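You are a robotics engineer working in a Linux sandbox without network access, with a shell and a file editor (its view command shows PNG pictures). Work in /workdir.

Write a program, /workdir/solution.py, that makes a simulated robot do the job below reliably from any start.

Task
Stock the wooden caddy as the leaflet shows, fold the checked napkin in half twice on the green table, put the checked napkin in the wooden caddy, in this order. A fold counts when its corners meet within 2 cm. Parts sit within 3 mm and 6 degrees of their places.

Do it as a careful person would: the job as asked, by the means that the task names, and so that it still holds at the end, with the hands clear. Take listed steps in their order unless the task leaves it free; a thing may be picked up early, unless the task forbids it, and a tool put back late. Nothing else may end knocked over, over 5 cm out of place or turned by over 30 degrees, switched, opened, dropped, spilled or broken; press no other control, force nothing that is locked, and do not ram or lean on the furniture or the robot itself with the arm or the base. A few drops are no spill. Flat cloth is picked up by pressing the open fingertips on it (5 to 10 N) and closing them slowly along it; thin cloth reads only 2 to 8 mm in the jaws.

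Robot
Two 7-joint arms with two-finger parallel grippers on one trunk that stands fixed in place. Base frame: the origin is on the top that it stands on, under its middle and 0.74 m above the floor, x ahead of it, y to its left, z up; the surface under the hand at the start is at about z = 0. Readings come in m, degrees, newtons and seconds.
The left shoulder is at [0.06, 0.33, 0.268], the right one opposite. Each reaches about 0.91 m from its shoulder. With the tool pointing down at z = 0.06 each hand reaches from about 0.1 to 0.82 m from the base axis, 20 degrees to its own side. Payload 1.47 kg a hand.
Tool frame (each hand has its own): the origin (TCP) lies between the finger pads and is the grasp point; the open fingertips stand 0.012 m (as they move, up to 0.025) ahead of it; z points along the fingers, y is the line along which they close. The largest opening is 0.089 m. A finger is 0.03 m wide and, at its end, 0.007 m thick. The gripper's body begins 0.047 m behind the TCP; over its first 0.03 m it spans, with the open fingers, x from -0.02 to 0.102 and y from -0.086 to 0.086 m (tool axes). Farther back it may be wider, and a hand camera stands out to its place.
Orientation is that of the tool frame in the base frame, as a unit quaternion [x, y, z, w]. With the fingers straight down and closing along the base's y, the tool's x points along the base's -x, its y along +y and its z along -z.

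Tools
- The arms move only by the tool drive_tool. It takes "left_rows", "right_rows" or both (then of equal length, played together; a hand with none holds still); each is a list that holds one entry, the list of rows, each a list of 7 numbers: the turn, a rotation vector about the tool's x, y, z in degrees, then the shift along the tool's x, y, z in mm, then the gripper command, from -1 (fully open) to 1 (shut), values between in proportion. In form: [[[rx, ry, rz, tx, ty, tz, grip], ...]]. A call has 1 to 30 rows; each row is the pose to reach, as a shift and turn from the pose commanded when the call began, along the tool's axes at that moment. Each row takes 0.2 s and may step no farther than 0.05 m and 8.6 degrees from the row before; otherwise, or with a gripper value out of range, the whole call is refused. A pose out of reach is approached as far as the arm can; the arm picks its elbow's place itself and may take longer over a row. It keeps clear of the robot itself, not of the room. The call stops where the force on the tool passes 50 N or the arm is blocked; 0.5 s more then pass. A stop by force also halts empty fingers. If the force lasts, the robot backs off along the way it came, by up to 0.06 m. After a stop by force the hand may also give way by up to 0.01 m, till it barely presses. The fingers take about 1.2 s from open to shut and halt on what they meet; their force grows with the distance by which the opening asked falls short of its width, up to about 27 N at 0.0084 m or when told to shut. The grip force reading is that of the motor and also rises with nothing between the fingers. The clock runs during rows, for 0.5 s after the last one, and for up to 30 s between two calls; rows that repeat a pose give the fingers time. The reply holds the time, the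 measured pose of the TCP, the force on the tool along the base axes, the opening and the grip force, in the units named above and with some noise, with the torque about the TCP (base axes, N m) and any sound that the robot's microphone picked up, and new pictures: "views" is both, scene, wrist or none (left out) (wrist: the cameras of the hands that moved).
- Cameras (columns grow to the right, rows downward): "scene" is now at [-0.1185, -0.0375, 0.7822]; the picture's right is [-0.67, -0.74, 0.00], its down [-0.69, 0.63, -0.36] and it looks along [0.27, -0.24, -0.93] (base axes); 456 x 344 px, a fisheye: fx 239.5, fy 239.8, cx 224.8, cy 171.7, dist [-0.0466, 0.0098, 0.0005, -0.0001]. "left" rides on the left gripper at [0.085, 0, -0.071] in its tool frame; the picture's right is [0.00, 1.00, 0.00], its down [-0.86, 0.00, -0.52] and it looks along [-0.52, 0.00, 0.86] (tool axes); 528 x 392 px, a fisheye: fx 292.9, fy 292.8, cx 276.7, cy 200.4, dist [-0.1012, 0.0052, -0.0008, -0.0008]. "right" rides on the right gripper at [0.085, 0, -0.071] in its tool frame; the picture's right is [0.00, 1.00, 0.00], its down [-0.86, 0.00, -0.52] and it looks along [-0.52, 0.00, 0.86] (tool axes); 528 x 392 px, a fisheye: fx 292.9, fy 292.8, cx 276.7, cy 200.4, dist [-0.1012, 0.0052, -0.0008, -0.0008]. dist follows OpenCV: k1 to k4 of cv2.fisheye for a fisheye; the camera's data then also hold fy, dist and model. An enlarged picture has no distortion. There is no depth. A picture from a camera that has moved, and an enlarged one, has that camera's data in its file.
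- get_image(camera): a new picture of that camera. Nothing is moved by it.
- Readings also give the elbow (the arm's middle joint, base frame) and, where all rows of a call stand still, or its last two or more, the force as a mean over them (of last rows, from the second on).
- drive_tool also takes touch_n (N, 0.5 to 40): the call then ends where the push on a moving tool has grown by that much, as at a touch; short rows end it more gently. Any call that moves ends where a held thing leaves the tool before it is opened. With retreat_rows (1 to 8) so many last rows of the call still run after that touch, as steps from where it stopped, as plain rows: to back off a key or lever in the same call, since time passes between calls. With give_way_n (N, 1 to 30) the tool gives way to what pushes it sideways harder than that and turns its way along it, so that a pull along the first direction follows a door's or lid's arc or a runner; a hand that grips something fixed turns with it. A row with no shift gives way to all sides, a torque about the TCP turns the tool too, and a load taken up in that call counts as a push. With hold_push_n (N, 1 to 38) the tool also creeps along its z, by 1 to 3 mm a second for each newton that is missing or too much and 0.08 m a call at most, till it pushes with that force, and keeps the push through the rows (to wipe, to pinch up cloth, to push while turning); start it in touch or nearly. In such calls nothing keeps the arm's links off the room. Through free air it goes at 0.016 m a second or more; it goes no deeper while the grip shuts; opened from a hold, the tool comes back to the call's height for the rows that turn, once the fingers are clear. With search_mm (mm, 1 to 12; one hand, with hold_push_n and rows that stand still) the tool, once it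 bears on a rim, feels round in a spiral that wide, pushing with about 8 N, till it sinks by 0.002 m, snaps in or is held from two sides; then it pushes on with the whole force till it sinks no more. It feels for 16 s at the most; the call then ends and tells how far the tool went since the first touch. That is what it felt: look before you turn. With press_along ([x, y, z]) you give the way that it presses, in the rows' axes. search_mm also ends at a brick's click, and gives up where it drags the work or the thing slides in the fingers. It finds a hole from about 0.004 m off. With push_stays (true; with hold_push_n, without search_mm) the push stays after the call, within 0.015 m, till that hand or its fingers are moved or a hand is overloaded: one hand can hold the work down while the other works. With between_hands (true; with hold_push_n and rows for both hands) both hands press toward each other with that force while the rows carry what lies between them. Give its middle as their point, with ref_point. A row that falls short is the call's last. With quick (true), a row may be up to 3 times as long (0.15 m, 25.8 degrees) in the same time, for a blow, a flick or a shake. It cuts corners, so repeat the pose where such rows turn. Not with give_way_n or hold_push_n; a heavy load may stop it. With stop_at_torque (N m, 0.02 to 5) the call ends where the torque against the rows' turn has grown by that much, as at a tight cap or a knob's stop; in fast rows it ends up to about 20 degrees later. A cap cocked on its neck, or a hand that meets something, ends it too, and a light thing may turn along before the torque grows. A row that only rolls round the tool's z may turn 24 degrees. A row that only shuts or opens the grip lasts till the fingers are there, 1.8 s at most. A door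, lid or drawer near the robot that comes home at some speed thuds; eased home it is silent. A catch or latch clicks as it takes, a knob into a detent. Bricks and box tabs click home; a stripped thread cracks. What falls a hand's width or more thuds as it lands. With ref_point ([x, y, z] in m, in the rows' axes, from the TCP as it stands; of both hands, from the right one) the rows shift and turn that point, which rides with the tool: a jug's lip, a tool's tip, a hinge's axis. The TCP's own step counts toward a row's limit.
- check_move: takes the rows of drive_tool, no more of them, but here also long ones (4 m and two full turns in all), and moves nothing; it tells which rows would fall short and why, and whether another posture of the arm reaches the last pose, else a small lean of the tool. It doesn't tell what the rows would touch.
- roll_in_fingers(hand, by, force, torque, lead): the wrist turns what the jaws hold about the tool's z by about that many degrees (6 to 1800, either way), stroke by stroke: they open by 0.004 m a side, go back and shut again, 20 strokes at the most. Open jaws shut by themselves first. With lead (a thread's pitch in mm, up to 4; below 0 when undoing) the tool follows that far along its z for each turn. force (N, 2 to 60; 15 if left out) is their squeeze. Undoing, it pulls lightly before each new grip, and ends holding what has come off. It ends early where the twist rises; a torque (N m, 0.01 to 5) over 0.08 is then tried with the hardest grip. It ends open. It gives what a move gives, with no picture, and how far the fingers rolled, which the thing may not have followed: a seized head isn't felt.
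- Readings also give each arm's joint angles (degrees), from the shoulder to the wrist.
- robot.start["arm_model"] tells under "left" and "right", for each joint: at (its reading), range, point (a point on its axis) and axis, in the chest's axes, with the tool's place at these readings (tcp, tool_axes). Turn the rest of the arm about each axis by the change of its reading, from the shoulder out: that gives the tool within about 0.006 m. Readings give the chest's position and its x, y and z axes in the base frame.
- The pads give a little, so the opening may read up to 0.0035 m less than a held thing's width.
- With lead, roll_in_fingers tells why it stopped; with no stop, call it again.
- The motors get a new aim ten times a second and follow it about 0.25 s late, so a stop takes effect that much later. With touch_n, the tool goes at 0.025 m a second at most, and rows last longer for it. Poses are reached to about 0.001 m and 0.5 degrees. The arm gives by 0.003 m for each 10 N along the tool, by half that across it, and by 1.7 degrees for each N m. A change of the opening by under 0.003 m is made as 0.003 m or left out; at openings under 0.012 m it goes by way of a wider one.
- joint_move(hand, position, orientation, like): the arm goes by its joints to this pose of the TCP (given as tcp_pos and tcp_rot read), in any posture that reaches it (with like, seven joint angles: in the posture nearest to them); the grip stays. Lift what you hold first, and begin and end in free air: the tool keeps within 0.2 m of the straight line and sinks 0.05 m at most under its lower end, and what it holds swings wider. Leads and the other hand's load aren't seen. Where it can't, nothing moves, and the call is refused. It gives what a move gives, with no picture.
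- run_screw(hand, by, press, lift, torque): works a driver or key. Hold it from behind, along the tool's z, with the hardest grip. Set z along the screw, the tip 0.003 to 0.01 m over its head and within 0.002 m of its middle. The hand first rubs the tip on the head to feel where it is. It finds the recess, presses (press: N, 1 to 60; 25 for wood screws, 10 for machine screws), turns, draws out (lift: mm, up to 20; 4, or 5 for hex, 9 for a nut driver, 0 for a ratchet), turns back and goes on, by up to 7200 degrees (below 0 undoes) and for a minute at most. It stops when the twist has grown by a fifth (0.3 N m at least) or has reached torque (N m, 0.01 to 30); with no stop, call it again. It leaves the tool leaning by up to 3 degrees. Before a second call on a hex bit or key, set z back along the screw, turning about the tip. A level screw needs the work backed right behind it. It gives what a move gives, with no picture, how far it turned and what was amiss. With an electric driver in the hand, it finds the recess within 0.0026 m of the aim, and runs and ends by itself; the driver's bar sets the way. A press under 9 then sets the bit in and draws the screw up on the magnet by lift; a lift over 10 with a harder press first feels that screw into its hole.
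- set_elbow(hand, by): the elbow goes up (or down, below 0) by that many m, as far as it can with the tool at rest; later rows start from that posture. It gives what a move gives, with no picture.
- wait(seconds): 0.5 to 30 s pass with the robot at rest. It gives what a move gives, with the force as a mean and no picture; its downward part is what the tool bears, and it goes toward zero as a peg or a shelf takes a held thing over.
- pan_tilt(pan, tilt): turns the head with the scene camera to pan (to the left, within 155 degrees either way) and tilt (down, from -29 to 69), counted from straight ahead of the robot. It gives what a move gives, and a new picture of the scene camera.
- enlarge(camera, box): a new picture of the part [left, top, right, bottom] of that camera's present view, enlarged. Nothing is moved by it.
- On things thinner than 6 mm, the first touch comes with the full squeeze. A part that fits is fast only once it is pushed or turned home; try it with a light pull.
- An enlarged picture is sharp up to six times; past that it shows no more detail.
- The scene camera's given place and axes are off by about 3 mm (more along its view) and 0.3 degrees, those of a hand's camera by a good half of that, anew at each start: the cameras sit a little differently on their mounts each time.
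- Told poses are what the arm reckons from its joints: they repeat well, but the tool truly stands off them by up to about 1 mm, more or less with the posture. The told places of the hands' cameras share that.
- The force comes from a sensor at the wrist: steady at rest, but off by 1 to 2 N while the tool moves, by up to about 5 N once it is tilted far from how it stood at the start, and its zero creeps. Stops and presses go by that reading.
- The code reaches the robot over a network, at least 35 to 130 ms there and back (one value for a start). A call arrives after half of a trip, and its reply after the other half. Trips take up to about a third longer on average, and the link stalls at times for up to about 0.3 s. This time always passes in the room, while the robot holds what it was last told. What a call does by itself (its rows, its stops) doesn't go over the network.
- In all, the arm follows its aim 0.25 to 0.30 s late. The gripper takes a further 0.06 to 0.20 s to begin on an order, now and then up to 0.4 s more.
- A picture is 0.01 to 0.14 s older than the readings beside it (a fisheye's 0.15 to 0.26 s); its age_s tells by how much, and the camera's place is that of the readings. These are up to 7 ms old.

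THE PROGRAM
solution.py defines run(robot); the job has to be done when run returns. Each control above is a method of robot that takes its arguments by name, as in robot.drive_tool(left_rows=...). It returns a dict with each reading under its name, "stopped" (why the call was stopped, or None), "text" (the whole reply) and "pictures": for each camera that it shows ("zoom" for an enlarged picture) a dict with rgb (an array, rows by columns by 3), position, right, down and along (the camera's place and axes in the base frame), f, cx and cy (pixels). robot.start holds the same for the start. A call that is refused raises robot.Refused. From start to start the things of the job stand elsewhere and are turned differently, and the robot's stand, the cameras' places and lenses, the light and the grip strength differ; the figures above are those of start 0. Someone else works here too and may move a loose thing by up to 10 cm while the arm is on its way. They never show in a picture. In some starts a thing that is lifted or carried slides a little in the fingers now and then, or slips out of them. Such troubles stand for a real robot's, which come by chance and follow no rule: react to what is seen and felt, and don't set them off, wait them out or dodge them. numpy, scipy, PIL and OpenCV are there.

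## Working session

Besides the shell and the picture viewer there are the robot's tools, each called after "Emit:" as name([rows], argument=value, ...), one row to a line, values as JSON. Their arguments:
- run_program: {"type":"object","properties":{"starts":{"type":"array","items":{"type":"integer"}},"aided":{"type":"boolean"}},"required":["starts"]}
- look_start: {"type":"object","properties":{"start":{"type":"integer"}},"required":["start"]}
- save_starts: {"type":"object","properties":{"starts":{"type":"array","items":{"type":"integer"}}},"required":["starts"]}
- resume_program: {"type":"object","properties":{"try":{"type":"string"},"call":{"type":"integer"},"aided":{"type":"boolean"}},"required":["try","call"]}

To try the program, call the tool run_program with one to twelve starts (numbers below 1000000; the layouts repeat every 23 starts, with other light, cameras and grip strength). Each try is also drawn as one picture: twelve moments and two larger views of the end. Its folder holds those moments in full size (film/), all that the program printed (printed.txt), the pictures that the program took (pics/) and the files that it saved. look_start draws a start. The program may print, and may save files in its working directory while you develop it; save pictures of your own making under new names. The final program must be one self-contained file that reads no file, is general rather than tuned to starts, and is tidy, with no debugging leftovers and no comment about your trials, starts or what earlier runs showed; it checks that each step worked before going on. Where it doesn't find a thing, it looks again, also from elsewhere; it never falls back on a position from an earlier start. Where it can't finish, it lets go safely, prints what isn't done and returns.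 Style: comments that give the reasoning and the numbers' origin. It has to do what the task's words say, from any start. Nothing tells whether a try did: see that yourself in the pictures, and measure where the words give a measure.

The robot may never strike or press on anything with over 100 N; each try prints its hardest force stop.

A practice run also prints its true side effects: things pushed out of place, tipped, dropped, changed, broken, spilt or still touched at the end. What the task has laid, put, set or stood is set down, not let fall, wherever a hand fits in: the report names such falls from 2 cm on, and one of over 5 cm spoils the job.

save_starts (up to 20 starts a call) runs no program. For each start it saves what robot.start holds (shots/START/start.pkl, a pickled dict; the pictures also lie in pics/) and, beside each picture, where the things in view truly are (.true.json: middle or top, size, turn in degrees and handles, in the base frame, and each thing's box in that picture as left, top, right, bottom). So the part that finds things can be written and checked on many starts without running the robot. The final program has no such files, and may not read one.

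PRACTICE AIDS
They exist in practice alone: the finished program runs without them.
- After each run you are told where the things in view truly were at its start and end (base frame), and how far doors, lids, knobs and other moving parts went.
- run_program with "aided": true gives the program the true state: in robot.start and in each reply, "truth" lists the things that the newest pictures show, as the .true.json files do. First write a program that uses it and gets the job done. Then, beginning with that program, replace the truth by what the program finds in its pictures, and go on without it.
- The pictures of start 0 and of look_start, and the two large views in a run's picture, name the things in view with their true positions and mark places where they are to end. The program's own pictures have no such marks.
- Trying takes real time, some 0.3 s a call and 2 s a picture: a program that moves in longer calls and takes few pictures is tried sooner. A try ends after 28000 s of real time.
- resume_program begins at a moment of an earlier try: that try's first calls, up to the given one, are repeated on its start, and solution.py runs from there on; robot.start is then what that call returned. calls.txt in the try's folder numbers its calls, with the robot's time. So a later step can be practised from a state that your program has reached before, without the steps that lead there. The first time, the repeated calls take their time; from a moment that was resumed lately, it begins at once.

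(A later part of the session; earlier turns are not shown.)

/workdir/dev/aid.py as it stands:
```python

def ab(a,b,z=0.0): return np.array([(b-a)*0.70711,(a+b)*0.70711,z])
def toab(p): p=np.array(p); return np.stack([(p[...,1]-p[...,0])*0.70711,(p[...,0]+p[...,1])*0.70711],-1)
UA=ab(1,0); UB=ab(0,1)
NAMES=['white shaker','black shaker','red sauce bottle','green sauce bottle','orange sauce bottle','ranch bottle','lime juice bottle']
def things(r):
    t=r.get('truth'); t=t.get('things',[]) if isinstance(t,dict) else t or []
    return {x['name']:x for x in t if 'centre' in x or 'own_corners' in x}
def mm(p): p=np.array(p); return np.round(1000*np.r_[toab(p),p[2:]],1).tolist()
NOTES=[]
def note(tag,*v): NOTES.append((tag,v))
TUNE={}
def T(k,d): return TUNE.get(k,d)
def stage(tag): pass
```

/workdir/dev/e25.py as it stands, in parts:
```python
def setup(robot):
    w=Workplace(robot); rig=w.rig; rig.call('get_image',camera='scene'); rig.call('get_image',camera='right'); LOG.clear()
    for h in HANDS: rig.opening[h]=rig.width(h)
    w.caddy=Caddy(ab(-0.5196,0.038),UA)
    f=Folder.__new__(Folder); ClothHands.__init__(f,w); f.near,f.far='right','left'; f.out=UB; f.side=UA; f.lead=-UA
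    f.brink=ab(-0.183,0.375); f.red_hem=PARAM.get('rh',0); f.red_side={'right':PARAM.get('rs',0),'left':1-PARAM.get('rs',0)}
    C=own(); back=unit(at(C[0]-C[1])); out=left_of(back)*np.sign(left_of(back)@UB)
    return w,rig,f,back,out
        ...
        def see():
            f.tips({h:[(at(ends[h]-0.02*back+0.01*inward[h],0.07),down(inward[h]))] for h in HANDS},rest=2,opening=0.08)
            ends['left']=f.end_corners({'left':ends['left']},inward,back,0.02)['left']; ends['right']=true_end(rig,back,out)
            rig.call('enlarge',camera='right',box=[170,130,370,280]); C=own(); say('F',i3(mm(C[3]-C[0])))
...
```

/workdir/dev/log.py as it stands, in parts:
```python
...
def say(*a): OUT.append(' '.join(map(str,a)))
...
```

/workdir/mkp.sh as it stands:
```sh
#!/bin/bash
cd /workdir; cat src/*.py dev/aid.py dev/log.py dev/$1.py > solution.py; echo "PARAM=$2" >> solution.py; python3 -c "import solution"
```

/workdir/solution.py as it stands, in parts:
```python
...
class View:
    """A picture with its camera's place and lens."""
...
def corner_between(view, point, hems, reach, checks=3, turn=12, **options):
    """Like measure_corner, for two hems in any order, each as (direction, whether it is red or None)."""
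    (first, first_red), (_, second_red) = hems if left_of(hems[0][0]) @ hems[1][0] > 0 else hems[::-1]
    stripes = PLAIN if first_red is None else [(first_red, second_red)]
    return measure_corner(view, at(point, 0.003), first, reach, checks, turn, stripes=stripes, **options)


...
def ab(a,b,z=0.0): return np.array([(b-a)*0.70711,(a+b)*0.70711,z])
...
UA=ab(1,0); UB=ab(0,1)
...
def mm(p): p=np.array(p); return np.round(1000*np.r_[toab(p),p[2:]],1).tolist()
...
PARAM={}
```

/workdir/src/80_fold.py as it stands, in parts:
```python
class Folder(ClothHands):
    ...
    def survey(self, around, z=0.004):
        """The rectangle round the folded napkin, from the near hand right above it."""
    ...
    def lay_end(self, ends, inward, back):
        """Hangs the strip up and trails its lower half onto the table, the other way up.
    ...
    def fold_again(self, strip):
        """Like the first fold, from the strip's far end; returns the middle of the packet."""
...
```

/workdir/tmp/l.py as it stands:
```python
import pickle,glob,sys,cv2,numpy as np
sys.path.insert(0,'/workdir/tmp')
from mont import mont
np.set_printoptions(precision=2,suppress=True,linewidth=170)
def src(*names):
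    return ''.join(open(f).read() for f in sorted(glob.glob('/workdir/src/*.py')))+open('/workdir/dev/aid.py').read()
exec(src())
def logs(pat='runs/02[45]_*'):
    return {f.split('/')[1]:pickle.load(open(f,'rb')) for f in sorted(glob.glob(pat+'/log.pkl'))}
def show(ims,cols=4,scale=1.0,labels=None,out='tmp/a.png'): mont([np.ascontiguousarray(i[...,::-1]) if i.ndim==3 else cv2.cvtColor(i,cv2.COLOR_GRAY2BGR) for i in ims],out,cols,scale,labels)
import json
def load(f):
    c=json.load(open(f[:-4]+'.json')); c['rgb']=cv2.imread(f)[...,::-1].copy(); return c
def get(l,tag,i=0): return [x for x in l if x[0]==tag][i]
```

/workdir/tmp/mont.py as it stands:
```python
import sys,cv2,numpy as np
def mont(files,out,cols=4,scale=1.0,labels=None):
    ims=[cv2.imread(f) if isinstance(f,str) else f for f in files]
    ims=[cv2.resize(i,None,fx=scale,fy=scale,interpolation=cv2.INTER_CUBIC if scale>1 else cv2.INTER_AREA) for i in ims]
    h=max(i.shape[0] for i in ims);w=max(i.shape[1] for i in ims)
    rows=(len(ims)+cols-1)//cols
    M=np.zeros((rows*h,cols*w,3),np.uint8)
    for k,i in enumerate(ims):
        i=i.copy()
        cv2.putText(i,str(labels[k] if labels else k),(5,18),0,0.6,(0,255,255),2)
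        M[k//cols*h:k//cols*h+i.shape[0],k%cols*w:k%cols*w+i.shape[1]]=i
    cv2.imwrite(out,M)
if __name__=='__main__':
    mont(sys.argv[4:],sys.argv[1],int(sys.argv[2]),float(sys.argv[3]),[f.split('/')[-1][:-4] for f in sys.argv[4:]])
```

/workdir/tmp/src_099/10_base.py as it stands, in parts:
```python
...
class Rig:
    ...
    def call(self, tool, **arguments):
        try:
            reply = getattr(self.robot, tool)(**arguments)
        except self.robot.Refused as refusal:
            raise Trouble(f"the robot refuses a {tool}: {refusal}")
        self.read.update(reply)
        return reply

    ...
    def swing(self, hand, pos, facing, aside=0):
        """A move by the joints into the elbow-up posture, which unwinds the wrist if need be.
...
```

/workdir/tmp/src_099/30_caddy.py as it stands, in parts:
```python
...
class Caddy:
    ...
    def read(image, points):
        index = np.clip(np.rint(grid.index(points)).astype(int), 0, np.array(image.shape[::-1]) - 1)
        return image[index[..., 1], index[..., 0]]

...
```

Emit:
resume_program(try="100_start120", call=207, aided=true)

```text
start 120: the program ran to its end; ended at 334 s after 17 calls; force stops 0; side effects: napkin is still touched; picture: runs/102_start120/film.png
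truly, at the start (base frame, m): white shaker middle [0.717, -0.297, 0.048], turned 135.0 degrees; black shaker middle [0.674, -0.419, 0.048], turned 135.0 degrees; red sauce bottle middle [0.552, -0.462, 0.055], turned 135.0 degrees; green sauce bottle middle [0.729, -0.364, 0.055], turned 135.0 degrees; orange sauce bottle middle [0.607, -0.407, 0.055], turned 135.0 degrees; ranch bottle middle [0.662, -0.352, 0.055], turned 135.0 degrees; lime juice bottle middle [0.619, -0.474, 0.055], turned 135.0 degrees; checked napkin middle [0.194, 0.027, 0.014], its own corners [[0.247, 0.031, 0.001], [0.231, -0.056, 0.004], [0.12, -0.092, 0.001], [0.168, 0.155, 0.001]], 35% lying open; green table top [0.214, -0.26, 0.0], turned 135.0 degrees; wooden caddy top [0.508, -0.227, 0.006], turned 135.0 degrees; wooden caddy middle [0.486, -0.249, 0.015], turned 135.0 degrees; table caddy leaflet middle [0.249, -0.62, 0.133], turned 119.0 degrees; bottle board middle [0.654, -0.4, 0.004], turned 135.0 degrees
truly, at the end (base frame, m): white shaker middle [0.479, -0.425, 0.048], turned 135.0 degrees; black shaker middle [0.45, -0.397, 0.048], turned 135.0 degrees; red sauce bottle middle [0.423, -0.37, 0.055], turned 129.0 degrees; green sauce bottle middle [0.395, -0.341, 0.055], turned 141.0 degrees; orange sauce bottle middle [0.366, -0.313, 0.055], turned 136.0 degrees; ranch bottle middle [0.338, -0.284, 0.055], turned 136.0 degrees; lime juice bottle middle [0.31, -0.256, 0.055], turned 135.0 degrees; checked napkin middle [0.306, 0.067, 0.007], its own corners [[0.162, 0.11, 0.04], [0.363, -0.102, 0.001], [0.374, -0.104, 0.001], [0.166, 0.113, 0.052]], 48% lying open; green table top [0.214, -0.26, 0.0], turned 135.0 degrees; wooden caddy top [0.508, -0.227, 0.006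], turned 135.0 degrees
F1 -13,1,1 -9,5,0 el( 0.20 5,-15) F -13,1,1 lw2.3[41,-17,-10,0:1.3] rw2.3[-6,-15,0,-1:2.2] W2.3 
 pinched2 -1,5,12 -9,6,0 J-154 | elb-114@4 real 498
```

Emit:
resume_program(try="100_start123", call=210, aided=true)

```text
start 123: the program ran to its end; ended at 319 s after 16 calls; force stops 0; side effects: napkin is still touched; picture: runs/103_start123/film.png
truly, at the start (base frame, m): white shaker middle [0.717, -0.297, 0.048], turned 135.0 degrees; black shaker middle [0.674, -0.419, 0.048], turned 135.0 degrees; red sauce bottle middle [0.552, -0.462, 0.055], turned 135.0 degrees; green sauce bottle middle [0.729, -0.364, 0.055], turned 135.0 degrees; orange sauce bottle middle [0.607, -0.407, 0.055], turned 135.0 degrees; ranch bottle middle [0.662, -0.352, 0.055], turned 135.0 degrees; lime juice bottle middle [0.619, -0.474, 0.055], turned 135.0 degrees; checked napkin middle [0.194, 0.027, 0.014], its own corners [[0.247, 0.031, 0.001], [0.231, -0.055, 0.004], [0.12, -0.092, 0.001], [0.168, 0.155, 0.001]], 35% lying open; green table top [0.214, -0.26, 0.0], turned 135.0 degrees; wooden caddy top [0.508, -0.227, 0.006], turned 135.0 degrees; wooden caddy middle [0.486, -0.249, 0.015], turned 135.0 degrees; table caddy leaflet middle [0.309, -0.598, 0.133], turned 115.0 degrees; bottle board middle [0.654, -0.399, 0.004], turned 135.0 degrees
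truly, at the end (base frame, m): white shaker middle [0.48, -0.425, 0.048], turned 135.0 degrees; black shaker middle [0.451, -0.397, 0.048], turned 135.0 degrees; red sauce bottle middle [0.422, -0.369, 0.055], turned 135.0 degrees; green sauce bottle middle [0.395, -0.341, 0.055], turned 135.0 degrees; orange sauce bottle middle [0.367, -0.312, 0.055], turned 135.0 degrees; ranch bottle middle [0.339, -0.284, 0.055], turned 135.0 degrees; lime juice bottle middle [0.309, -0.255, 0.055], turned 135.0 degrees; checked napkin middle [0.313, 0.058, 0.007], its own corners [[0.167, 0.095, 0.023], [0.373, -0.112, 0.001], [0.381, -0.114, 0.001], [0.165, 0.094, 0.026]], 47% lying open; green table top [0.214, -0.26, 0.0], turned 135.0 degrees; wooden caddy top [0.508, -0.227, 0.006], turned 135.0 degrees
F1 -5,5,2 -8,8,0 el( 0.16 3,0) F -5,5,2 lw4.1[13,13,1:0.9] rw4.3[-5,-7,-5:1.7] W4.3 
 pinched2 1,-2,3 -7,4,0 J-156 | elb-119@4 real 424
```

Emit:
resume_program(try="099_start109", call=212, aided=true)

```text
start 109: the program ran to its end; ended at 347 s after 15 calls; force stops 0; side effects: napkin is still touched; picture: runs/104_start109/film.png
truly, at the start (base frame, m): white shaker middle [0.717, -0.297, 0.048], turned 135.0 degrees; black shaker middle [0.674, -0.419, 0.048], turned 135.0 degrees; red sauce bottle middle [0.552, -0.462, 0.055], turned 135.0 degrees; green sauce bottle middle [0.729, -0.364, 0.055], turned 135.0 degrees; orange sauce bottle middle [0.607, -0.407, 0.055], turned 135.0 degrees; ranch bottle middle [0.662, -0.352, 0.055], turned 135.0 degrees; lime juice bottle middle [0.619, -0.474, 0.055], turned 135.0 degrees; checked napkin middle [0.194, 0.027, 0.014], its own corners [[0.247, 0.031, 0.001], [0.231, -0.055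, 0.004], [0.12, -0.092, 0.001], [0.168, 0.155, 0.001]], 35% lying open; green table top [0.214, -0.26, 0.0], turned 135.0 degrees; wooden caddy top [0.508, -0.227, 0.006], turned 135.0 degrees; table caddy leaflet middle [0.272, -0.558, 0.133], turned 147.0 degrees; wooden caddy middle [0.486, -0.249, 0.015], turned 135.0 degrees; bottle board middle [0.654, -0.399, 0.004], turned 135.0 degrees
truly, at the end (base frame, m): white shaker middle [0.48, -0.426, 0.048], turned 135.0 degrees; black shaker middle [0.45, -0.397, 0.048], turned 135.0 degrees; red sauce bottle middle [0.422, -0.368, 0.055], turned 135.0 degrees; green sauce bottle middle [0.394, -0.34, 0.055], turned 135.0 degrees; orange sauce bottle middle [0.367, -0.312, 0.055], turned 135.0 degrees; ranch bottle middle [0.338, -0.285, 0.055], turned 135.0 degrees; lime juice bottle middle [0.31, -0.256, 0.055], turned 136.0 degrees; checked napkin middle [0.309, 0.053, 0.007], its own corners [[0.163, 0.091, 0.025], [0.37, -0.116, 0.001], [0.374, -0.121, 0.002], [0.16, 0.089, 0.029]], 47% lying open; green table top [0.214, -0.26, 0.0], turned 135.0 degrees; wooden caddy top [0.508, -0.227, 0.006], turned 135.0 degrees
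F1 -6,-4,0 -7,-1,0 el( 0.11 5,1) F -6,-4,0 lw4.3[16,2:1.2] rw3.5[-17,8:2.2] W3.5 
 pinched2 1,-4,4 -6,-1,1 J-156 | elb-125@4 real 499
```

```bash
cd /workdir && cat > tmp/z.py <<'E'
# z.py first last cols scale: zoom and last right pictures of these runs
exec(open('tmp/l.py').read())
ims=[];lab=[]
for d in sorted(glob.glob('runs/*')):
    n=int(d[5:8])
    if int(sys.argv[1])<=n<=int(sys.argv[2]):
        LOG,N=pickle.load(open(d+'/log.pkl','rb'))
        for i,(c,p,t,h) in enumerate(LOG):
            im=np.clip(p['rgb']*1.3,0,255).astype(np.uint8)
            if c=='zoom': ims.append(cv2.resize(im,(528,392))); lab.append(d[5:])
            elif c=='right' and i+1<len(LOG) and LOG[i+1][0]=='scene': ims.append(cv2.resize(im[130:330,140:410],(528,392))); lab.append(d[5:])
show(ims,int(sys.argv[3]),float(sys.argv[4]),lab)
E
python3 tmp/z.py 102 104 4 0.72; grep -ho "er(0:[-0-9,]*" runs/09[9]*/printed.txt runs/08[26]*/printed.txt | sort | uniq -c | sort -rn | head -20
```

```text
      6 er(0:2,-2
      5 er(0:1,-3
      4 er(0:2,-1
      3 er(0:3,-2
      3 er(0:3,-1
      3 er(0:0,-1
      2 er(0:2,-4
      2 er(0:1,1
      2 er(0:1,-4
      1 er(0:5,-0
      1 er(0:4,4
      1 er(0:4,0
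      1 er(0:3,1
      1 er(0:3,-6
      1 er(0:3,-3
      1 er(0:3,-0
      1 er(0:2,-5
      1 er(0:2,-3
      1 er(0:0,0
      1 er(0:0,-3
```

View /workdir/tmp/a.png

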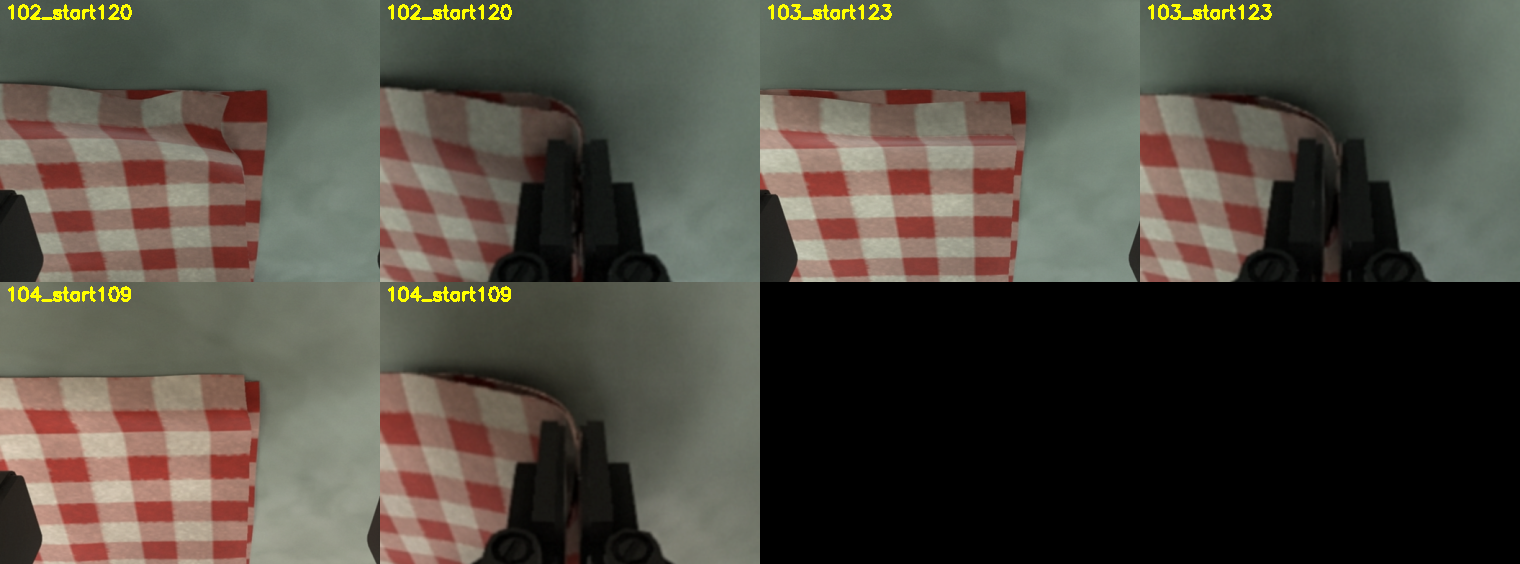

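```bash
cd /workdir && ./mkp.sh e25 "{'bite':0.047}"
```

```text
(no output)
```

Emit:
resume_program(try="099_start109", call=212, aided=true)

```text
start 109: the program ran to its end; ended at 352 s after 18 calls; force stops 0; side effects: napkin is still touched; picture: runs/105_start109/film.png
truly, at the start (base frame, m): white shaker middle [0.717, -0.297, 0.048], turned 135.0 degrees; black shaker middle [0.674, -0.419, 0.048], turned 135.0 degrees; red sauce bottle middle [0.552, -0.462, 0.055], turned 135.0 degrees; green sauce bottle middle [0.729, -0.364, 0.055], turned 135.0 degrees; orange sauce bottle middle [0.607, -0.407, 0.055], turned 135.0 degrees; ranch bottle middle [0.662, -0.352, 0.055], turned 135.0 degrees; lime juice bottle middle [0.619, -0.474, 0.055], turned 135.0 degrees; checked napkin middle [0.194, 0.027, 0.014], its own corners [[0.247, 0.031, 0.001], [0.231, -0.055, 0.004], [0.12, -0.092, 0.001], [0.168, 0.155, 0.001]], 35% lying open; green table top [0.214, -0.26, 0.0], turned 135.0 degrees; wooden caddy top [0.508, -0.227, 0.006], turned 135.0 degrees; table caddy leaflet middle [0.272, -0.558, 0.133], turned 147.0 degrees; wooden caddy middle [0.486, -0.249, 0.015], turned 135.0 degrees; bottle board middle [0.654, -0.399, 0.004], turned 135.0 degrees
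truly, at the end (base frame, m): white shaker middle [0.48, -0.426, 0.048], turned 135.0 degrees; black shaker middle [0.45, -0.397, 0.048], turned 135.0 degrees; red sauce bottle middle [0.422, -0.368, 0.055], turned 135.0 degrees; green sauce bottle middle [0.394, -0.34, 0.055], turned 135.0 degrees; orange sauce bottle middle [0.367, -0.312, 0.055], turned 135.0 degrees; ranch bottle middle [0.338, -0.285, 0.055], turned 135.0 degrees; lime juice bottle middle [0.31, -0.256, 0.055], turned 136.0 degrees; checked napkin middle [0.312, 0.051, 0.006], its own corners [[0.16, 0.093, 0.02], [0.372, -0.117, 0.001], [0.377, -0.123, 0.001], [0.163, 0.088, 0.032]], 46% lying open; green table top [0.214, -0.26, 0.0], turned 135.0 degrees; wooden caddy top [0.508, -0.227, 0.006], turned 135.0 degrees
F1 -6,-4,0 -7,-1,0 el( 0.11 5,1) F -6,-4,0 lw4.1[13,5,5,7,3:1.3] rw12.4[-14,-11,11,11,-4:1.8] W12.4 
 pinched2 -6,-1,12 -8,-1,0 J-157 | elb-125@4 real 66
```

```bash
cd /workdir && ./mkp.sh e25 "{'rubs':[(0.02,0.018,8,0,0)],'bite':0.047}"
```

```text
(no output)
```

Emit:
resume_program(try="100_start120", call=207, aided=true)

```text
start 120: the program ran to its end; ended at 332 s after 23 calls; force stops 0; side effects: napkin is still touched; picture: runs/106_start120/film.png
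truly, at the start (base frame, m): white shaker middle [0.717, -0.297, 0.048], turned 135.0 degrees; black shaker middle [0.674, -0.419, 0.048], turned 135.0 degrees; red sauce bottle middle [0.552, -0.462, 0.055], turned 135.0 degrees; green sauce bottle middle [0.729, -0.364, 0.055], turned 135.0 degrees; orange sauce bottle middle [0.607, -0.407, 0.055], turned 135.0 degrees; ranch bottle middle [0.662, -0.352, 0.055], turned 135.0 degrees; lime juice bottle middle [0.619, -0.474, 0.055], turned 135.0 degrees; checked napkin middle [0.194, 0.027, 0.014], its own corners [[0.247, 0.031, 0.001], [0.231, -0.056, 0.004], [0.12, -0.092, 0.001], [0.168, 0.155, 0.001]], 35% lying open; green table top [0.214, -0.26, 0.0], turned 135.0 degrees; wooden caddy top [0.508, -0.227, 0.006], turned 135.0 degrees; wooden caddy middle [0.486, -0.249, 0.015], turned 135.0 degrees; table caddy leaflet middle [0.249, -0.62, 0.133], turned 119.0 degrees; bottle board middle [0.654, -0.4, 0.004], turned 135.0 degrees
truly, at the end (base frame, m): white shaker middle [0.479, -0.425, 0.048], turned 135.0 degrees; black shaker middle [0.45, -0.397, 0.048], turned 135.0 degrees; red sauce bottle middle [0.423, -0.37, 0.055], turned 129.0 degrees; green sauce bottle middle [0.395, -0.341, 0.055], turned 141.0 degrees; orange sauce bottle middle [0.366, -0.313, 0.055], turned 136.0 degrees; ranch bottle middle [0.338, -0.284, 0.055], turned 136.0 degrees; lime juice bottle middle [0.31, -0.256, 0.055], turned 135.0 degrees; checked napkin middle [0.307, 0.062, 0.008], its own corners [[0.165, 0.104, 0.055], [0.362, -0.107, 0.001], [0.369, -0.112, 0.001], [0.163, 0.101, 0.061]], 44% lying open; green table top [0.214, -0.26, 0.0], turned 135.0 degrees; wooden caddy top [0.508, -0.227, 0.006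], turned 135.0 degrees
F1 -13,1,1 -9,5,0 el( 0.20 5,-15) F -13,1,1 el( 0.18 -0,1) F -11,-5,3 lw11.2[11,19,-5:0.8] rw2.3[-21,14,-6:1.9] W2.3 
 pinched2 -1,-4,6 -8,1,0 J-154 | elb-114@4 real 86
```

```bash
cd /workdir; python3 tmp/z.py 105 106 4 0.72
```

```text
(no output)
```

View /workdir/tmp/a.png

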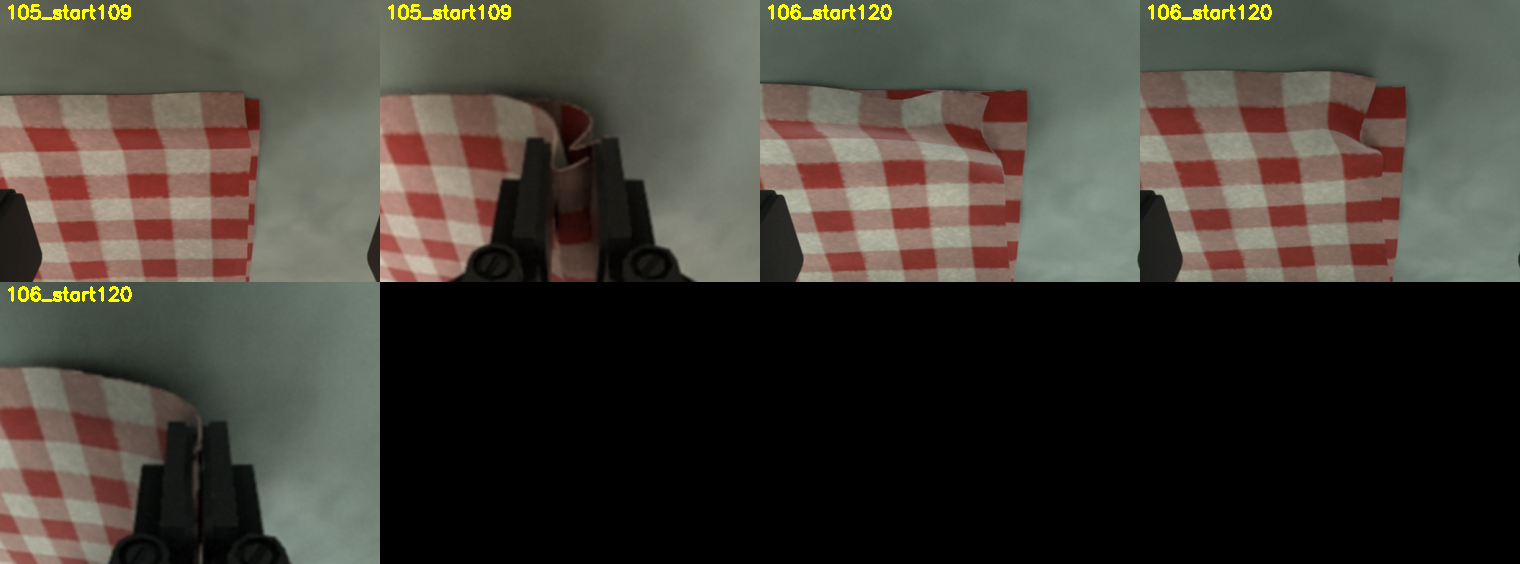

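```bash
cd /workdir && python3 - <<'E'
import pickle,glob,itertools
for r in ['081_start81','072_start79','089_start103','099_start104','099_start109','099_start112','099_start111','086_start102','082_start100']:
    T=pickle.load(open(f'runs/{r}/text.pkl','rb'))
    k=[i for i,t in enumerate(T) if t[0]=='drive_tool' and 'hold_push_n' in t[1] and len(t[2])==2][0]
    w=[round(1000*t[4]['right'][2],1) for t in T[k:]]
    w=[x if x<20 else '|' for x in w]
    print(r,' '.join(f'{k}' + (f'x{n}' if k!='|' else '') for k,n in ((k,len(list(g))) for k,g in itertools.groupby(w))))
E
cat runs/081_start81/printed.txt | cut -c1-200 | tail -16
```

```text
081_start81 | 4.4x1 3.2x45 | 8.0x1 6.5x3 4.0x1 4.7x1 |
072_start79 | 2.9x1 2.4x4 | 3.1x1 2.9x12 | 5.3x6 |
089_start103 | 13.2x5 | 12.0x5 | 3.2x38 | 7.1x1 5.3x5 |
099_start104 | 3.5x5 | 5.7x1 3.2x4 | 3.5x48 | 4.9x1 4.3x23 4.1x14 | 6.7x1 5.9x5 |
099_start109 | 2.7x5 | 11.6x5 | 4.9x1 4.1x1 2.7x3 | 3.5x1 3.2x45 | 5.1x1 4.9x5 |
099_start112 | 4.1x1 2.3x4 | 11.9x1 12.5x4 | 3.2x38 | 7.2x1 6.1x5 |
099_start111 | 4.4x1 4.1x29 | 4.8x6 |
086_start102 | 2.7x5 | 3.6x5 | 6.1x1 4.8x29 | 12.8x1 8.0x3 6.3x2 |
082_start100 | 2.6x1 2.3x4 | 2.3x5 | 4.0x48 |
{'attempts': 1, 'asides': (0.015, 0.045, 0.03, 0)} cr(0.31 0.77) cr(0.20 0.41) cl(0.24 0.71) lw2.5[9,2:1.0] rw2.5[4:1.3] D288 f(0:3,8 0.36 10,7) f(1:1,3 0.28 8,0) 
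 fold1@66 -1,4 -3,-4 | t(3:3,0 0.51 g-2,7) t(2:2,1 0.38 g-0,8) P(344,170 0.93) el( 0.15 7,1) er(0:-0,-1 0.16 -2,-0) lw3.6[22,4:1.0] rw3.2[-6,-8:1.7] over 0.00 
 pinched2 1,-6,-5 -3,-3,0 J-156 | 
 hung 1,-6,-5 -19,-36,19 J-149 | el( 0.14 -1,2) er(2:-1,-0 0.17 -16,-13) t(2:-1,20 0.55 g16,-7) stray 13.3 
 laid2 1,-6,-5 -28,-54,4 J-161 | 
 hung 1,-8,-5 -17,-37,19 J-146 | el( 0.14 -2,1) er(2:-0,2 0.18 -18,-18) t(2:-0,21 0.47 g18,-1) stray 13.2 
 laid2 1,-7,-5 -32,-59,3 J-155 | 
 hung 0,-7,-5 -8,-38,21 J-144 | el( 0.15 -5,-1) er(1:-0,2 0.17 10,39) t(1:-2,1 0.39 g-8,-38) stray 19.2 
 laid2 1,-6,-5 -32,-59,3 J-156 | 
 hung 1,-6,-5 2,-43,21 J-144 | el( 0.15 -5,1) er(2:-1,2 0.19 -20,-18) t(2:0,22 0.45 g19,-2) stray 15.0 
 laid2 1,-6,-5 -32,-60,3 J-156 | 
 hung 1,-6,-5 -13,-40,21 J-144 | el( 0.15 -7,5) er(2:-2,1 0.19 -21,-16) t(2:-1,20 0.45 g20,-3) stray 14.1 
 laid2 1,-6,-5 -32,-60,3 J-155 | 
 fold2@130 -32,-60 -26,-44 -42,-43 M68 | t(0:-8,-0 0.34 g17,-4) W(291,315) tray [-1.4, -3.0, 0.0] -0.4 P(184,190 0.85) rw6.5[4:2.5] 
 pinched@145 -31,-65 -24,-47 -39,-49 M72 | 
 tray@150 -23,-63 -23,-47 -38,-50 M67 | W(290,315) tray [-0.7, -0.1, 0.0] -0.0 room [8.6, 3.2, 6.0] [35. 11.] [0.181 0.192] elb-313@58 real 681
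```

```bash
cd /workdir && python3 - <<'E'
import pickle
LOG,N=pickle.load(open('runs/099_start109/log.pkl','rb'))
print([(v[0],v[3]) for t,v,k in N if t=='free'],[v[1] for t,v,k in N if t=='corner'][:1])
s=open('dev/e25.py').read()
s=s.replace("""see()
    except""","""see()
        if P.get('lay'):
            f.lay_end(ends,inward,back)
    except Trouble as e: say('T',e)
    except""")
open('dev/e25.py','w').write(s)
E
./mkp.sh e25 "{'rubs':[(0.025,0.018,4,0.007,0)],'lay':0}"
```

```text
[('left', (1, 1)), ('right', (0, 1))] [array([ 0.12007978, -0.08941021,  0.002     ])]
```

Emit:
resume_program(try="100_start120", call=207, aided=true)

```text
start 120: the program ran to its end; ended at 339 s after 27 calls; force stops 0; side effects: napkin is still touched; picture: runs/107_start120/film.png
truly, at the start (base frame, m): white shaker middle [0.717, -0.297, 0.048], turned 135.0 degrees; black shaker middle [0.674, -0.419, 0.048], turned 135.0 degrees; red sauce bottle middle [0.552, -0.462, 0.055], turned 135.0 degrees; green sauce bottle middle [0.729, -0.364, 0.055], turned 135.0 degrees; orange sauce bottle middle [0.607, -0.407, 0.055], turned 135.0 degrees; ranch bottle middle [0.662, -0.352, 0.055], turned 135.0 degrees; lime juice bottle middle [0.619, -0.474, 0.055], turned 135.0 degrees; checked napkin middle [0.194, 0.027, 0.014], its own corners [[0.247, 0.031, 0.001], [0.231, -0.056, 0.004], [0.12, -0.092, 0.001], [0.168, 0.155, 0.001]], 35% lying open; green table top [0.214, -0.26, 0.0], turned 135.0 degrees; wooden caddy top [0.508, -0.227, 0.006], turned 135.0 degrees; wooden caddy middle [0.486, -0.249, 0.015], turned 135.0 degrees; table caddy leaflet middle [0.249, -0.62, 0.133], turned 119.0 degrees; bottle board middle [0.654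, -0.4, 0.004], turned 135.0 degrees
truly, at the end (base frame, m): white shaker middle [0.479, -0.425, 0.048], turned 135.0 degrees; black shaker middle [0.45, -0.397, 0.048], turned 135.0 degrees; red sauce bottle middle [0.423, -0.37, 0.055], turned 129.0 degrees; green sauce bottle middle [0.395, -0.341, 0.055], turned 141.0 degrees; orange sauce bottle middle [0.366, -0.313, 0.055], turned 136.0 degrees; ranch bottle middle [0.338, -0.284, 0.055], turned 136.0 degrees; lime juice bottle middle [0.31, -0.256, 0.055], turned 135.0 degrees; checked napkin middle [0.293, 0.07, 0.005], its own corners [[0.132, 0.146, 0.001], [0.34, -0.102, 0.001], [0.346, -0.107, 0.001], [0.146, 0.11, 0.041]], 48% lying open; green table top [0.214, -0.26, 0.0], turned 135.0 degrees; wooden caddy top [0.508, -0.227, 0.006], turned 135.0 degrees
F1 -13,1,1 -9,5,0 el( 0.20 5,-15) F -13,1,1 el( 0.14 9,2) F -16,-5,6 lw12.5[8,13,-5,-2,-11,-6:1.6] rw2.1[-31,-13,13,12,-2,-2:2.3] W2.1 
 pinched2 -35,-16,40 -8,1,0 J-152 | elb-114@4 real 109
```

```bash
cd /workdir; python3 tmp/z.py 107 107 3 0.72
```

```text
(no output)
```

View /workdir/tmp/a.png

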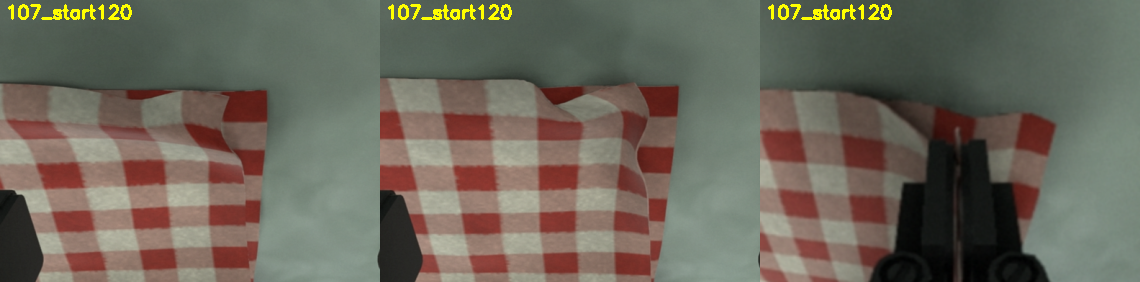

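```bash
cd /workdir && python3 - <<'E'
s=open('dev/e25.py').read()
s=s.replace("""            f.lay_end(ends,inward,back)
""","""            f.take_end=lambda *a: ends; swing=rig.swing; n=[0]
            def sw(*a):
                n[0]+=1
                if n[0]>1: return swing(*a)
            rig.swing=sw
            class S: along=-back; middle=e; size=(0.33,0.165)
            f.survey(f.fold_again(S)); rig.call('enlarge',camera='right',box=[130,20,430,245])
""").replace("PARAM.get('rh',0)","0").replace("{'right':PARAM.get('rs',0),'left':1-PARAM.get('rs',0)}","{'right':0,'left':1}")
open('dev/e25.py','w').write(s)
E
python3 - <<'E'
# which stripes the lay used
import pickle
LOG,N=pickle.load(open('/workdir/runs/099_start109/log.pkl','rb'))
print([(v[0],v[3]) for t,v,k in N if t=='free'])
E
./mkp.sh e25 "{'lay':1}"
```

```text
[('left', (1, 1)), ('right', (0, 1))]
```

Emit:
resume_program(try="100_start120", call=207, aided=true)

```text
start 120: the program ran to its end; ended at 378 s after 50 calls; force stops 0; side effects: none; picture: runs/108_start120/film.png
truly, at the start (base frame, m): white shaker middle [0.717, -0.297, 0.048], turned 135.0 degrees; black shaker middle [0.674, -0.419, 0.048], turned 135.0 degrees; red sauce bottle middle [0.552, -0.462, 0.055], turned 135.0 degrees; green sauce bottle middle [0.729, -0.364, 0.055], turned 135.0 degrees; orange sauce bottle middle [0.607, -0.407, 0.055], turned 135.0 degrees; ranch bottle middle [0.662, -0.352, 0.055], turned 135.0 degrees; lime juice bottle middle [0.619, -0.474, 0.055], turned 135.0 degrees; checked napkin middle [0.194, 0.027, 0.014], its own corners [[0.247, 0.031, 0.001], [0.231, -0.056, 0.004], [0.12, -0.092, 0.001], [0.168, 0.155, 0.001]], 35% lying open; green table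 top [0.214, -0.26, 0.0], turned 135.0 degrees; wooden caddy top [0.508, -0.227, 0.006], turned 135.0 degrees; wooden caddy middle [0.486, -0.249, 0.015], turned 135.0 degrees; table caddy leaflet middle [0.249, -0.62, 0.133], turned 119.0 degrees; bottle board middle [0.654, -0.4, 0.004], turned 135.0 degrees
truly, at the end (base frame, m): white shaker middle [0.479, -0.425, 0.048], turned 135.0 degrees; black shaker middle [0.45, -0.397, 0.048], turned 135.0 degrees; red sauce bottle middle [0.423, -0.37, 0.055], turned 129.0 degrees; green sauce bottle middle [0.395, -0.341, 0.055], turned 141.0 degrees; orange sauce bottle middle [0.366, -0.313, 0.055], turned 136.0 degrees; ranch bottle middle [0.338, -0.284, 0.055], turned 136.0 degrees; lime juice bottle middle [0.31, -0.256, 0.055], turned 135.0 degrees; checked napkin middle [0.319, 0.034, 0.004], its own corners [[0.207, 0.029, 0.001], [0.213, 0.041, 0.002], [0.209, 0.032, 0.001], [0.203, 0.021, 0.001]], 27% lying open; green table top [0.214, -0.26, 0.0], turned 135.0 degrees; wooden caddy top [0.508, -0.227, 0.006], turned 135.0 degrees; wooden caddy middle [0.486, -0.249, 0.015], turned 135.0 degrees
F1 -13,1,1 -9,5,0 el( 0.20 5,-15) F -13,1,1 lw2.3[19,2,4:1.1] rw2.9[-8,-14,3:2.1] W2.9 
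 pinched2 1,-6,31 -8,4,0 J-154 | 
 hung 1,-6,31 1,-6,-1 J-148 | el( 0.29 -3,-7) er(1:4,-6 0.23 -1,-11) t(1:-1,-2 0.35 g5,7) stray 9.7 
 laid2 1,-6,30 -3,-11,-1 J-160 | 
 hung 1,-6,31 2,-5,-1 J-145 | el( 0.29 -2,-3) er(1:4,-2 0.18 1,-8) t(1:-1,-2 0.35 g4,7) stray 7.3 
 laid2 1,-6,31 -2,-8,-1 J-154 | 
 hung 1,-7,30 -4,-2,-1 J-144 | el( 0.28 -1,-4) er(1:3,-2 0.19 1,-8) t(1:-1,-1 0.35 g3,8) stray 7.6 
 laid2 1,-8,31 -3,-8,-1 J-155 | 
 fold2@44 -4,-9 -7,-21 -4,-13 M22 | P(180,180 0.89) elb-185@20 real 243
```

Emit:
resume_program(try="099_start109", call=212, aided=true)

```text
start 109: the program ran to its end; ended at 396 s after 48 calls; force stops 0; side effects: none; picture: runs/109_start109/film.png
truly, at the start (base frame, m): white shaker middle [0.717, -0.297, 0.048], turned 135.0 degrees; black shaker middle [0.674, -0.419, 0.048], turned 135.0 degrees; red sauce bottle middle [0.552, -0.462, 0.055], turned 135.0 degrees; green sauce bottle middle [0.729, -0.364, 0.055], turned 135.0 degrees; orange sauce bottle middle [0.607, -0.407, 0.055], turned 135.0 degrees; ranch bottle middle [0.662, -0.352, 0.055], turned 135.0 degrees; lime juice bottle middle [0.619, -0.474, 0.055], turned 135.0 degrees; checked napkin middle [0.194, 0.027, 0.014], its own corners [[0.247, 0.031, 0.001], [0.231, -0.055, 0.004], [0.12, -0.092, 0.001], [0.168, 0.155, 0.001]], 35% lying open; green table top [0.214, -0.26, 0.0], turned 135.0 degrees; wooden caddy top [0.508, -0.227, 0.006], turned 135.0 degrees; table caddy leaflet middle [0.272, -0.558, 0.133], turned 147.0 degrees; wooden caddy middle [0.486, -0.249, 0.015], turned 135.0 degrees; bottle board middle [0.654, -0.399, 0.004], turned 135.0 degrees
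truly, at the end (base frame, m): white shaker middle [0.48, -0.426, 0.048], turned 135.0 degrees; black shaker middle [0.45, -0.397, 0.048], turned 135.0 degrees; red sauce bottle middle [0.422, -0.368, 0.055], turned 135.0 degrees; green sauce bottle middle [0.394, -0.34, 0.055], turned 135.0 degrees; orange sauce bottle middle [0.367, -0.312, 0.055], turned 135.0 degrees; ranch bottle middle [0.338, -0.285, 0.055], turned 135.0 degrees; lime juice bottle middle [0.31, -0.256, 0.055], turned 136.0 degrees; checked napkin middle [0.331, 0.025, 0.004], its own corners [[0.22, 0.02, 0.001], [0.222, 0.024, 0.001], [0.219, 0.016, 0.001], [0.22, 0.019, 0.003]], 26% lying open; green table top [0.214, -0.26, 0.0], turned 135.0 degrees; wooden caddy top [0.508, -0.227, 0.006], turned 135.0 degrees; wooden caddy middle [0.486, -0.249, 0.015], turned 135.0 degrees; soup bowl middle [0.368, 0.679, 0.194], turned -135.0 degrees
F1 -6,-4,0 -7,-1,0 el( 0.11 5,1) F -6,-4,0 lw3.5[1:1.7] rw3.5[-9:1.7] W3.5 
 pinched2 0,-3,6 -7,0,0 J-156 | 
 hung 1,-2,5 -4,-5,0 J-149 | el( 0.28 1,-17) er(1:2,-3 0.25 -1,-2) t(1:-2,0 0.38 g5,-2) stray 9.5 
 laid2 0,-1,6 -4,-11,-1 J-160 | 
 hung 0,-1,5 -2,-4,0 J-144 | el( 0.25 0,-14) er(1:2,-1 0.20 -2,1) t(1:-2,0 0.38 g6,-2) stray 7.6 
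 laid2 0,-3,6 -4,-8,-1 J-156 | 
 hung 1,-2,6 -2,-2,1 J-143 | el( 0.24 1,-16) er(1:2,-0 0.20 -3,-1) t(1:-2,0 0.38 g6,0) stray 6.8 
 laid2 0,-1,5 -4,-8,-1 J-156 | 
 fold2@42 -4,-8 -2,-5 -1,-4 M9 | P(171,175 0.91) elb-193@18 real 240
```

```bash
cd /workdir && ./mkp.sh e25 "{'lay':1,'bite':0.047}"
```

```text
(no output)
```

Emit:
resume_program(try="099_start109", call=212, aided=true)

```text
start 109: the program ran to its end; ended at 413 s after 57 calls; force stops 0; side effects: napkin is still touched; picture: runs/110_start109/film.png
truly, at the start (base frame, m): white shaker middle [0.717, -0.297, 0.048], turned 135.0 degrees; black shaker middle [0.674, -0.419, 0.048], turned 135.0 degrees; red sauce bottle middle [0.552, -0.462, 0.055], turned 135.0 degrees; green sauce bottle middle [0.729, -0.364, 0.055], turned 135.0 degrees; orange sauce bottle middle [0.607, -0.407, 0.055], turned 135.0 degrees; ranch bottle middle [0.662, -0.352, 0.055], turned 135.0 degrees; lime juice bottle middle [0.619, -0.474, 0.055], turned 135.0 degrees; checked napkin middle [0.194, 0.027, 0.014], its own corners [[0.247, 0.031, 0.001], [0.231, -0.055, 0.004], [0.12, -0.092, 0.001], [0.168, 0.155, 0.001]], 35% lying open; green table top [0.214, -0.26, 0.0], turned 135.0 degrees; wooden caddy top [0.508, -0.227, 0.006], turned 135.0 degrees; table caddy leaflet middle [0.272, -0.558, 0.133], turned 147.0 degrees; wooden caddy middle [0.486, -0.249, 0.015], turned 135.0 degrees; bottle board middle [0.654, -0.399, 0.004], turned 135.0 degrees
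truly, at the end (base frame, m): white shaker middle [0.48, -0.426, 0.048], turned 135.0 degrees; black shaker middle [0.45, -0.397, 0.048], turned 135.0 degrees; red sauce bottle middle [0.422, -0.368, 0.055], turned 135.0 degrees; green sauce bottle middle [0.394, -0.34, 0.055], turned 135.0 degrees; orange sauce bottle middle [0.367, -0.312, 0.055], turned 135.0 degrees; ranch bottle middle [0.338, -0.285, 0.055], turned 135.0 degrees; lime juice bottle middle [0.31, -0.256, 0.055], turned 136.0 degrees; checked napkin middle [0.303, 0.089, 0.186], its own corners [[0.34, 0.148, 0.261], [0.27, 0.079, 0.007], [0.235, 0.029, 0.021], [0.236, 0.019, 0.334]], 9% lying open; green table top [0.214, -0.26, 0.0], turned 135.0 degrees; wooden caddy top [0.508, -0.227, 0.006], turned 135.0 degrees
F1 -6,-4,0 -7,-1,0 el( 0.11 5,1) F -6,-4,0 lw4.1[8,14,6:1.3] rw11.9[-13,-10,7:2.1] W11.9 
 pinched2 -6,-2,13 -7,-1,0 J-156 | 
 hung -51,-164,71 -4,-55,18 J-148 | el( 0.15 -9,22) er(2:-0,1 0.17 -10,-1) t(2:-2,24 0.63 g12,-22) stray 17.2 
 laid2 -51,-132,90 -23,-63,5 J-161 | 
 hung -35,-172,72 -8,-62,17 J-144 | el( 0.13 -7,18) er(2:0,1 0.17 -9,-0) t(2:-3,22 0.74 g13,-21) stray 15.6 
 laid2 -45,-141,90 -20,-59,5 J-156 | 
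 hung -36,-173,70 -11,-60,16 J-142 | el( 0.13 -3,16) er(2:-0,1 0.17 -8,2) t(2:-3,19 0.85 g10,-20) stray 12.6 
 laid2 -48,-137,88 -19,-54,3 J-156 | 
 hung -36,-173,70 -9,-62,16 J-142 | el( 0.12 -5,19) er(2:-1,1 0.16 -10,4) t(2:-4,19 0.87 g12,-22) stray 12.6 
 laid2 -49,-138,85 -18,-55,3 J-156 | 
 hung -40,-170,69 -10,-62,16 J-142 | el( 0.13 -4,18) er(2:-1,1 0.18 -8,3) t(2:-3,19 0.90 g11,-21) stray 12.3 
 laid2 -50,-139,86 -18,-54,2 J-155 | T the strip doesn't lie flat elb-194@28 real 291
```

```bash
cd /workdir && cat > tmp/t2.py <<'E'
exec(open('tmp/l.py').read())
for l,r in ((240,241),(252,253),(266,267)):
    o=[]
    for f,g,inw in ((f'{l}_left',ab(-0.005,0.345),-UB),(f'{r}_right',ab(-0.005,0.18),UB)):
        c=corner_between(View(load(f'runs/100_start120/pics/{f}.png')),g,[(inw,None),(-UA,None)],0.02,2); o+=[mm(c.point)[:2],round(float(c.misfit),2)]
    print(o)
E
python3 tmp/t2.py; grep -l "standing anywhere\|can't get the\|won't go" runs/*/printed.txt; for d in runs/0[12][0-9]_* runs/03[0-5]_*; do n=$(wc -l < $d/calls.txt); grep -q "class Stocker" $d/solution.py && echo -n "${d#runs/}:$n "; done; echo; grep -l "thud" runs/*/printed.txt; python3 - <<'E'
import pickle,glob
for f in sorted(glob.glob('runs/*/text.pkl')):
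    T=pickle.load(open(f,'rb'))
    for i,t in enumerate(T):
        if 'thud' in t[3] or 'left the' in t[3] or 'slipped' in t[3]: print(f[5:-9],i+1,[l for l in t[3].split('\n') if 'thud' in l or 'left the' in l or 'slipped' in l][0][:110])
E
```

```text
[[-1.1, 338.4], 0.19, [-0.7, 185.3], 0.02]
[[3.1, 332.5], 0.32, [3.0, 187.7], 0.2]
[[2.5, 332.6], 0.36, [3.0, 188.8], 0.19]
runs/026_start31/printed.txt
runs/026_start36/printed.txt
runs/026_start38/printed.txt
runs/026_start40/printed.txt
runs/027_start31/printed.txt
runs/027_start36/printed.txt
runs/027_start43/printed.txt
runs/027_start44/printed.txt
runs/027_start45/printed.txt
runs/027_start46/printed.txt
026_start31:84 026_start36:76 026_start38:76 026_start40:76 027_start31:166 027_start36:148 027_start43:148 027_start44:64 027_start45:148 027_start46:210 028_start31:151 028_start44:141 029_start31:107 029_start44:109 030_start31:76 031_start31:116 032_start31:116 033_start31:220 034_start31:83 035_start31:79 
040_start44 83 stopped in row 8 (left hand): the held thing left the tool; the commanded pose is now the measured one
041_start44 122 stopped in row 2 (right hand): the held thing left the tool; the commanded pose is now the measured one
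041_start44 140 stopped in row 9 (right hand): the held thing left the tool; the commanded pose is now the measured one
041_start44 143 stopped in row 4 (right hand): the held thing left the tool; the commanded pose is now the measured one
041_start44 148 stopped in row 2 (right hand): the held thing left the tool; the commanded pose is now the measured one
047_start44 17 stopped in row 2 (right hand): the held thing left the tool; the commanded pose is now the measured one
047_start44 36 stopped in row 5 (right hand): the held thing left the tool; the commanded pose is now the measured one
047_start44 42 stopped in row 2 (right hand): the held thing left the tool; the commanded pose is now the measured one
056_start49 19 stopped in row 2 (right hand): the held thing left the tool; the commanded pose is now the measured one
056_start49 29 stopped in row 2 (right hand): the held thing left the tool; the commanded pose is now the measured one
056_start49 39 stopped in row 2 (right hand): the held thing left the tool; the commanded pose is now the measured one
056_start49 89 stopped in row 2 (right hand): the held thing left the tool; the commanded pose is now the measured one
056_start49 94 stopped in row 2 (right hand): the held thing left the tool; the commanded pose is now the measured one
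057_start53 116 stopped in row 7 (left hand): the held thing left the tool; the commanded pose is now the measured one
```

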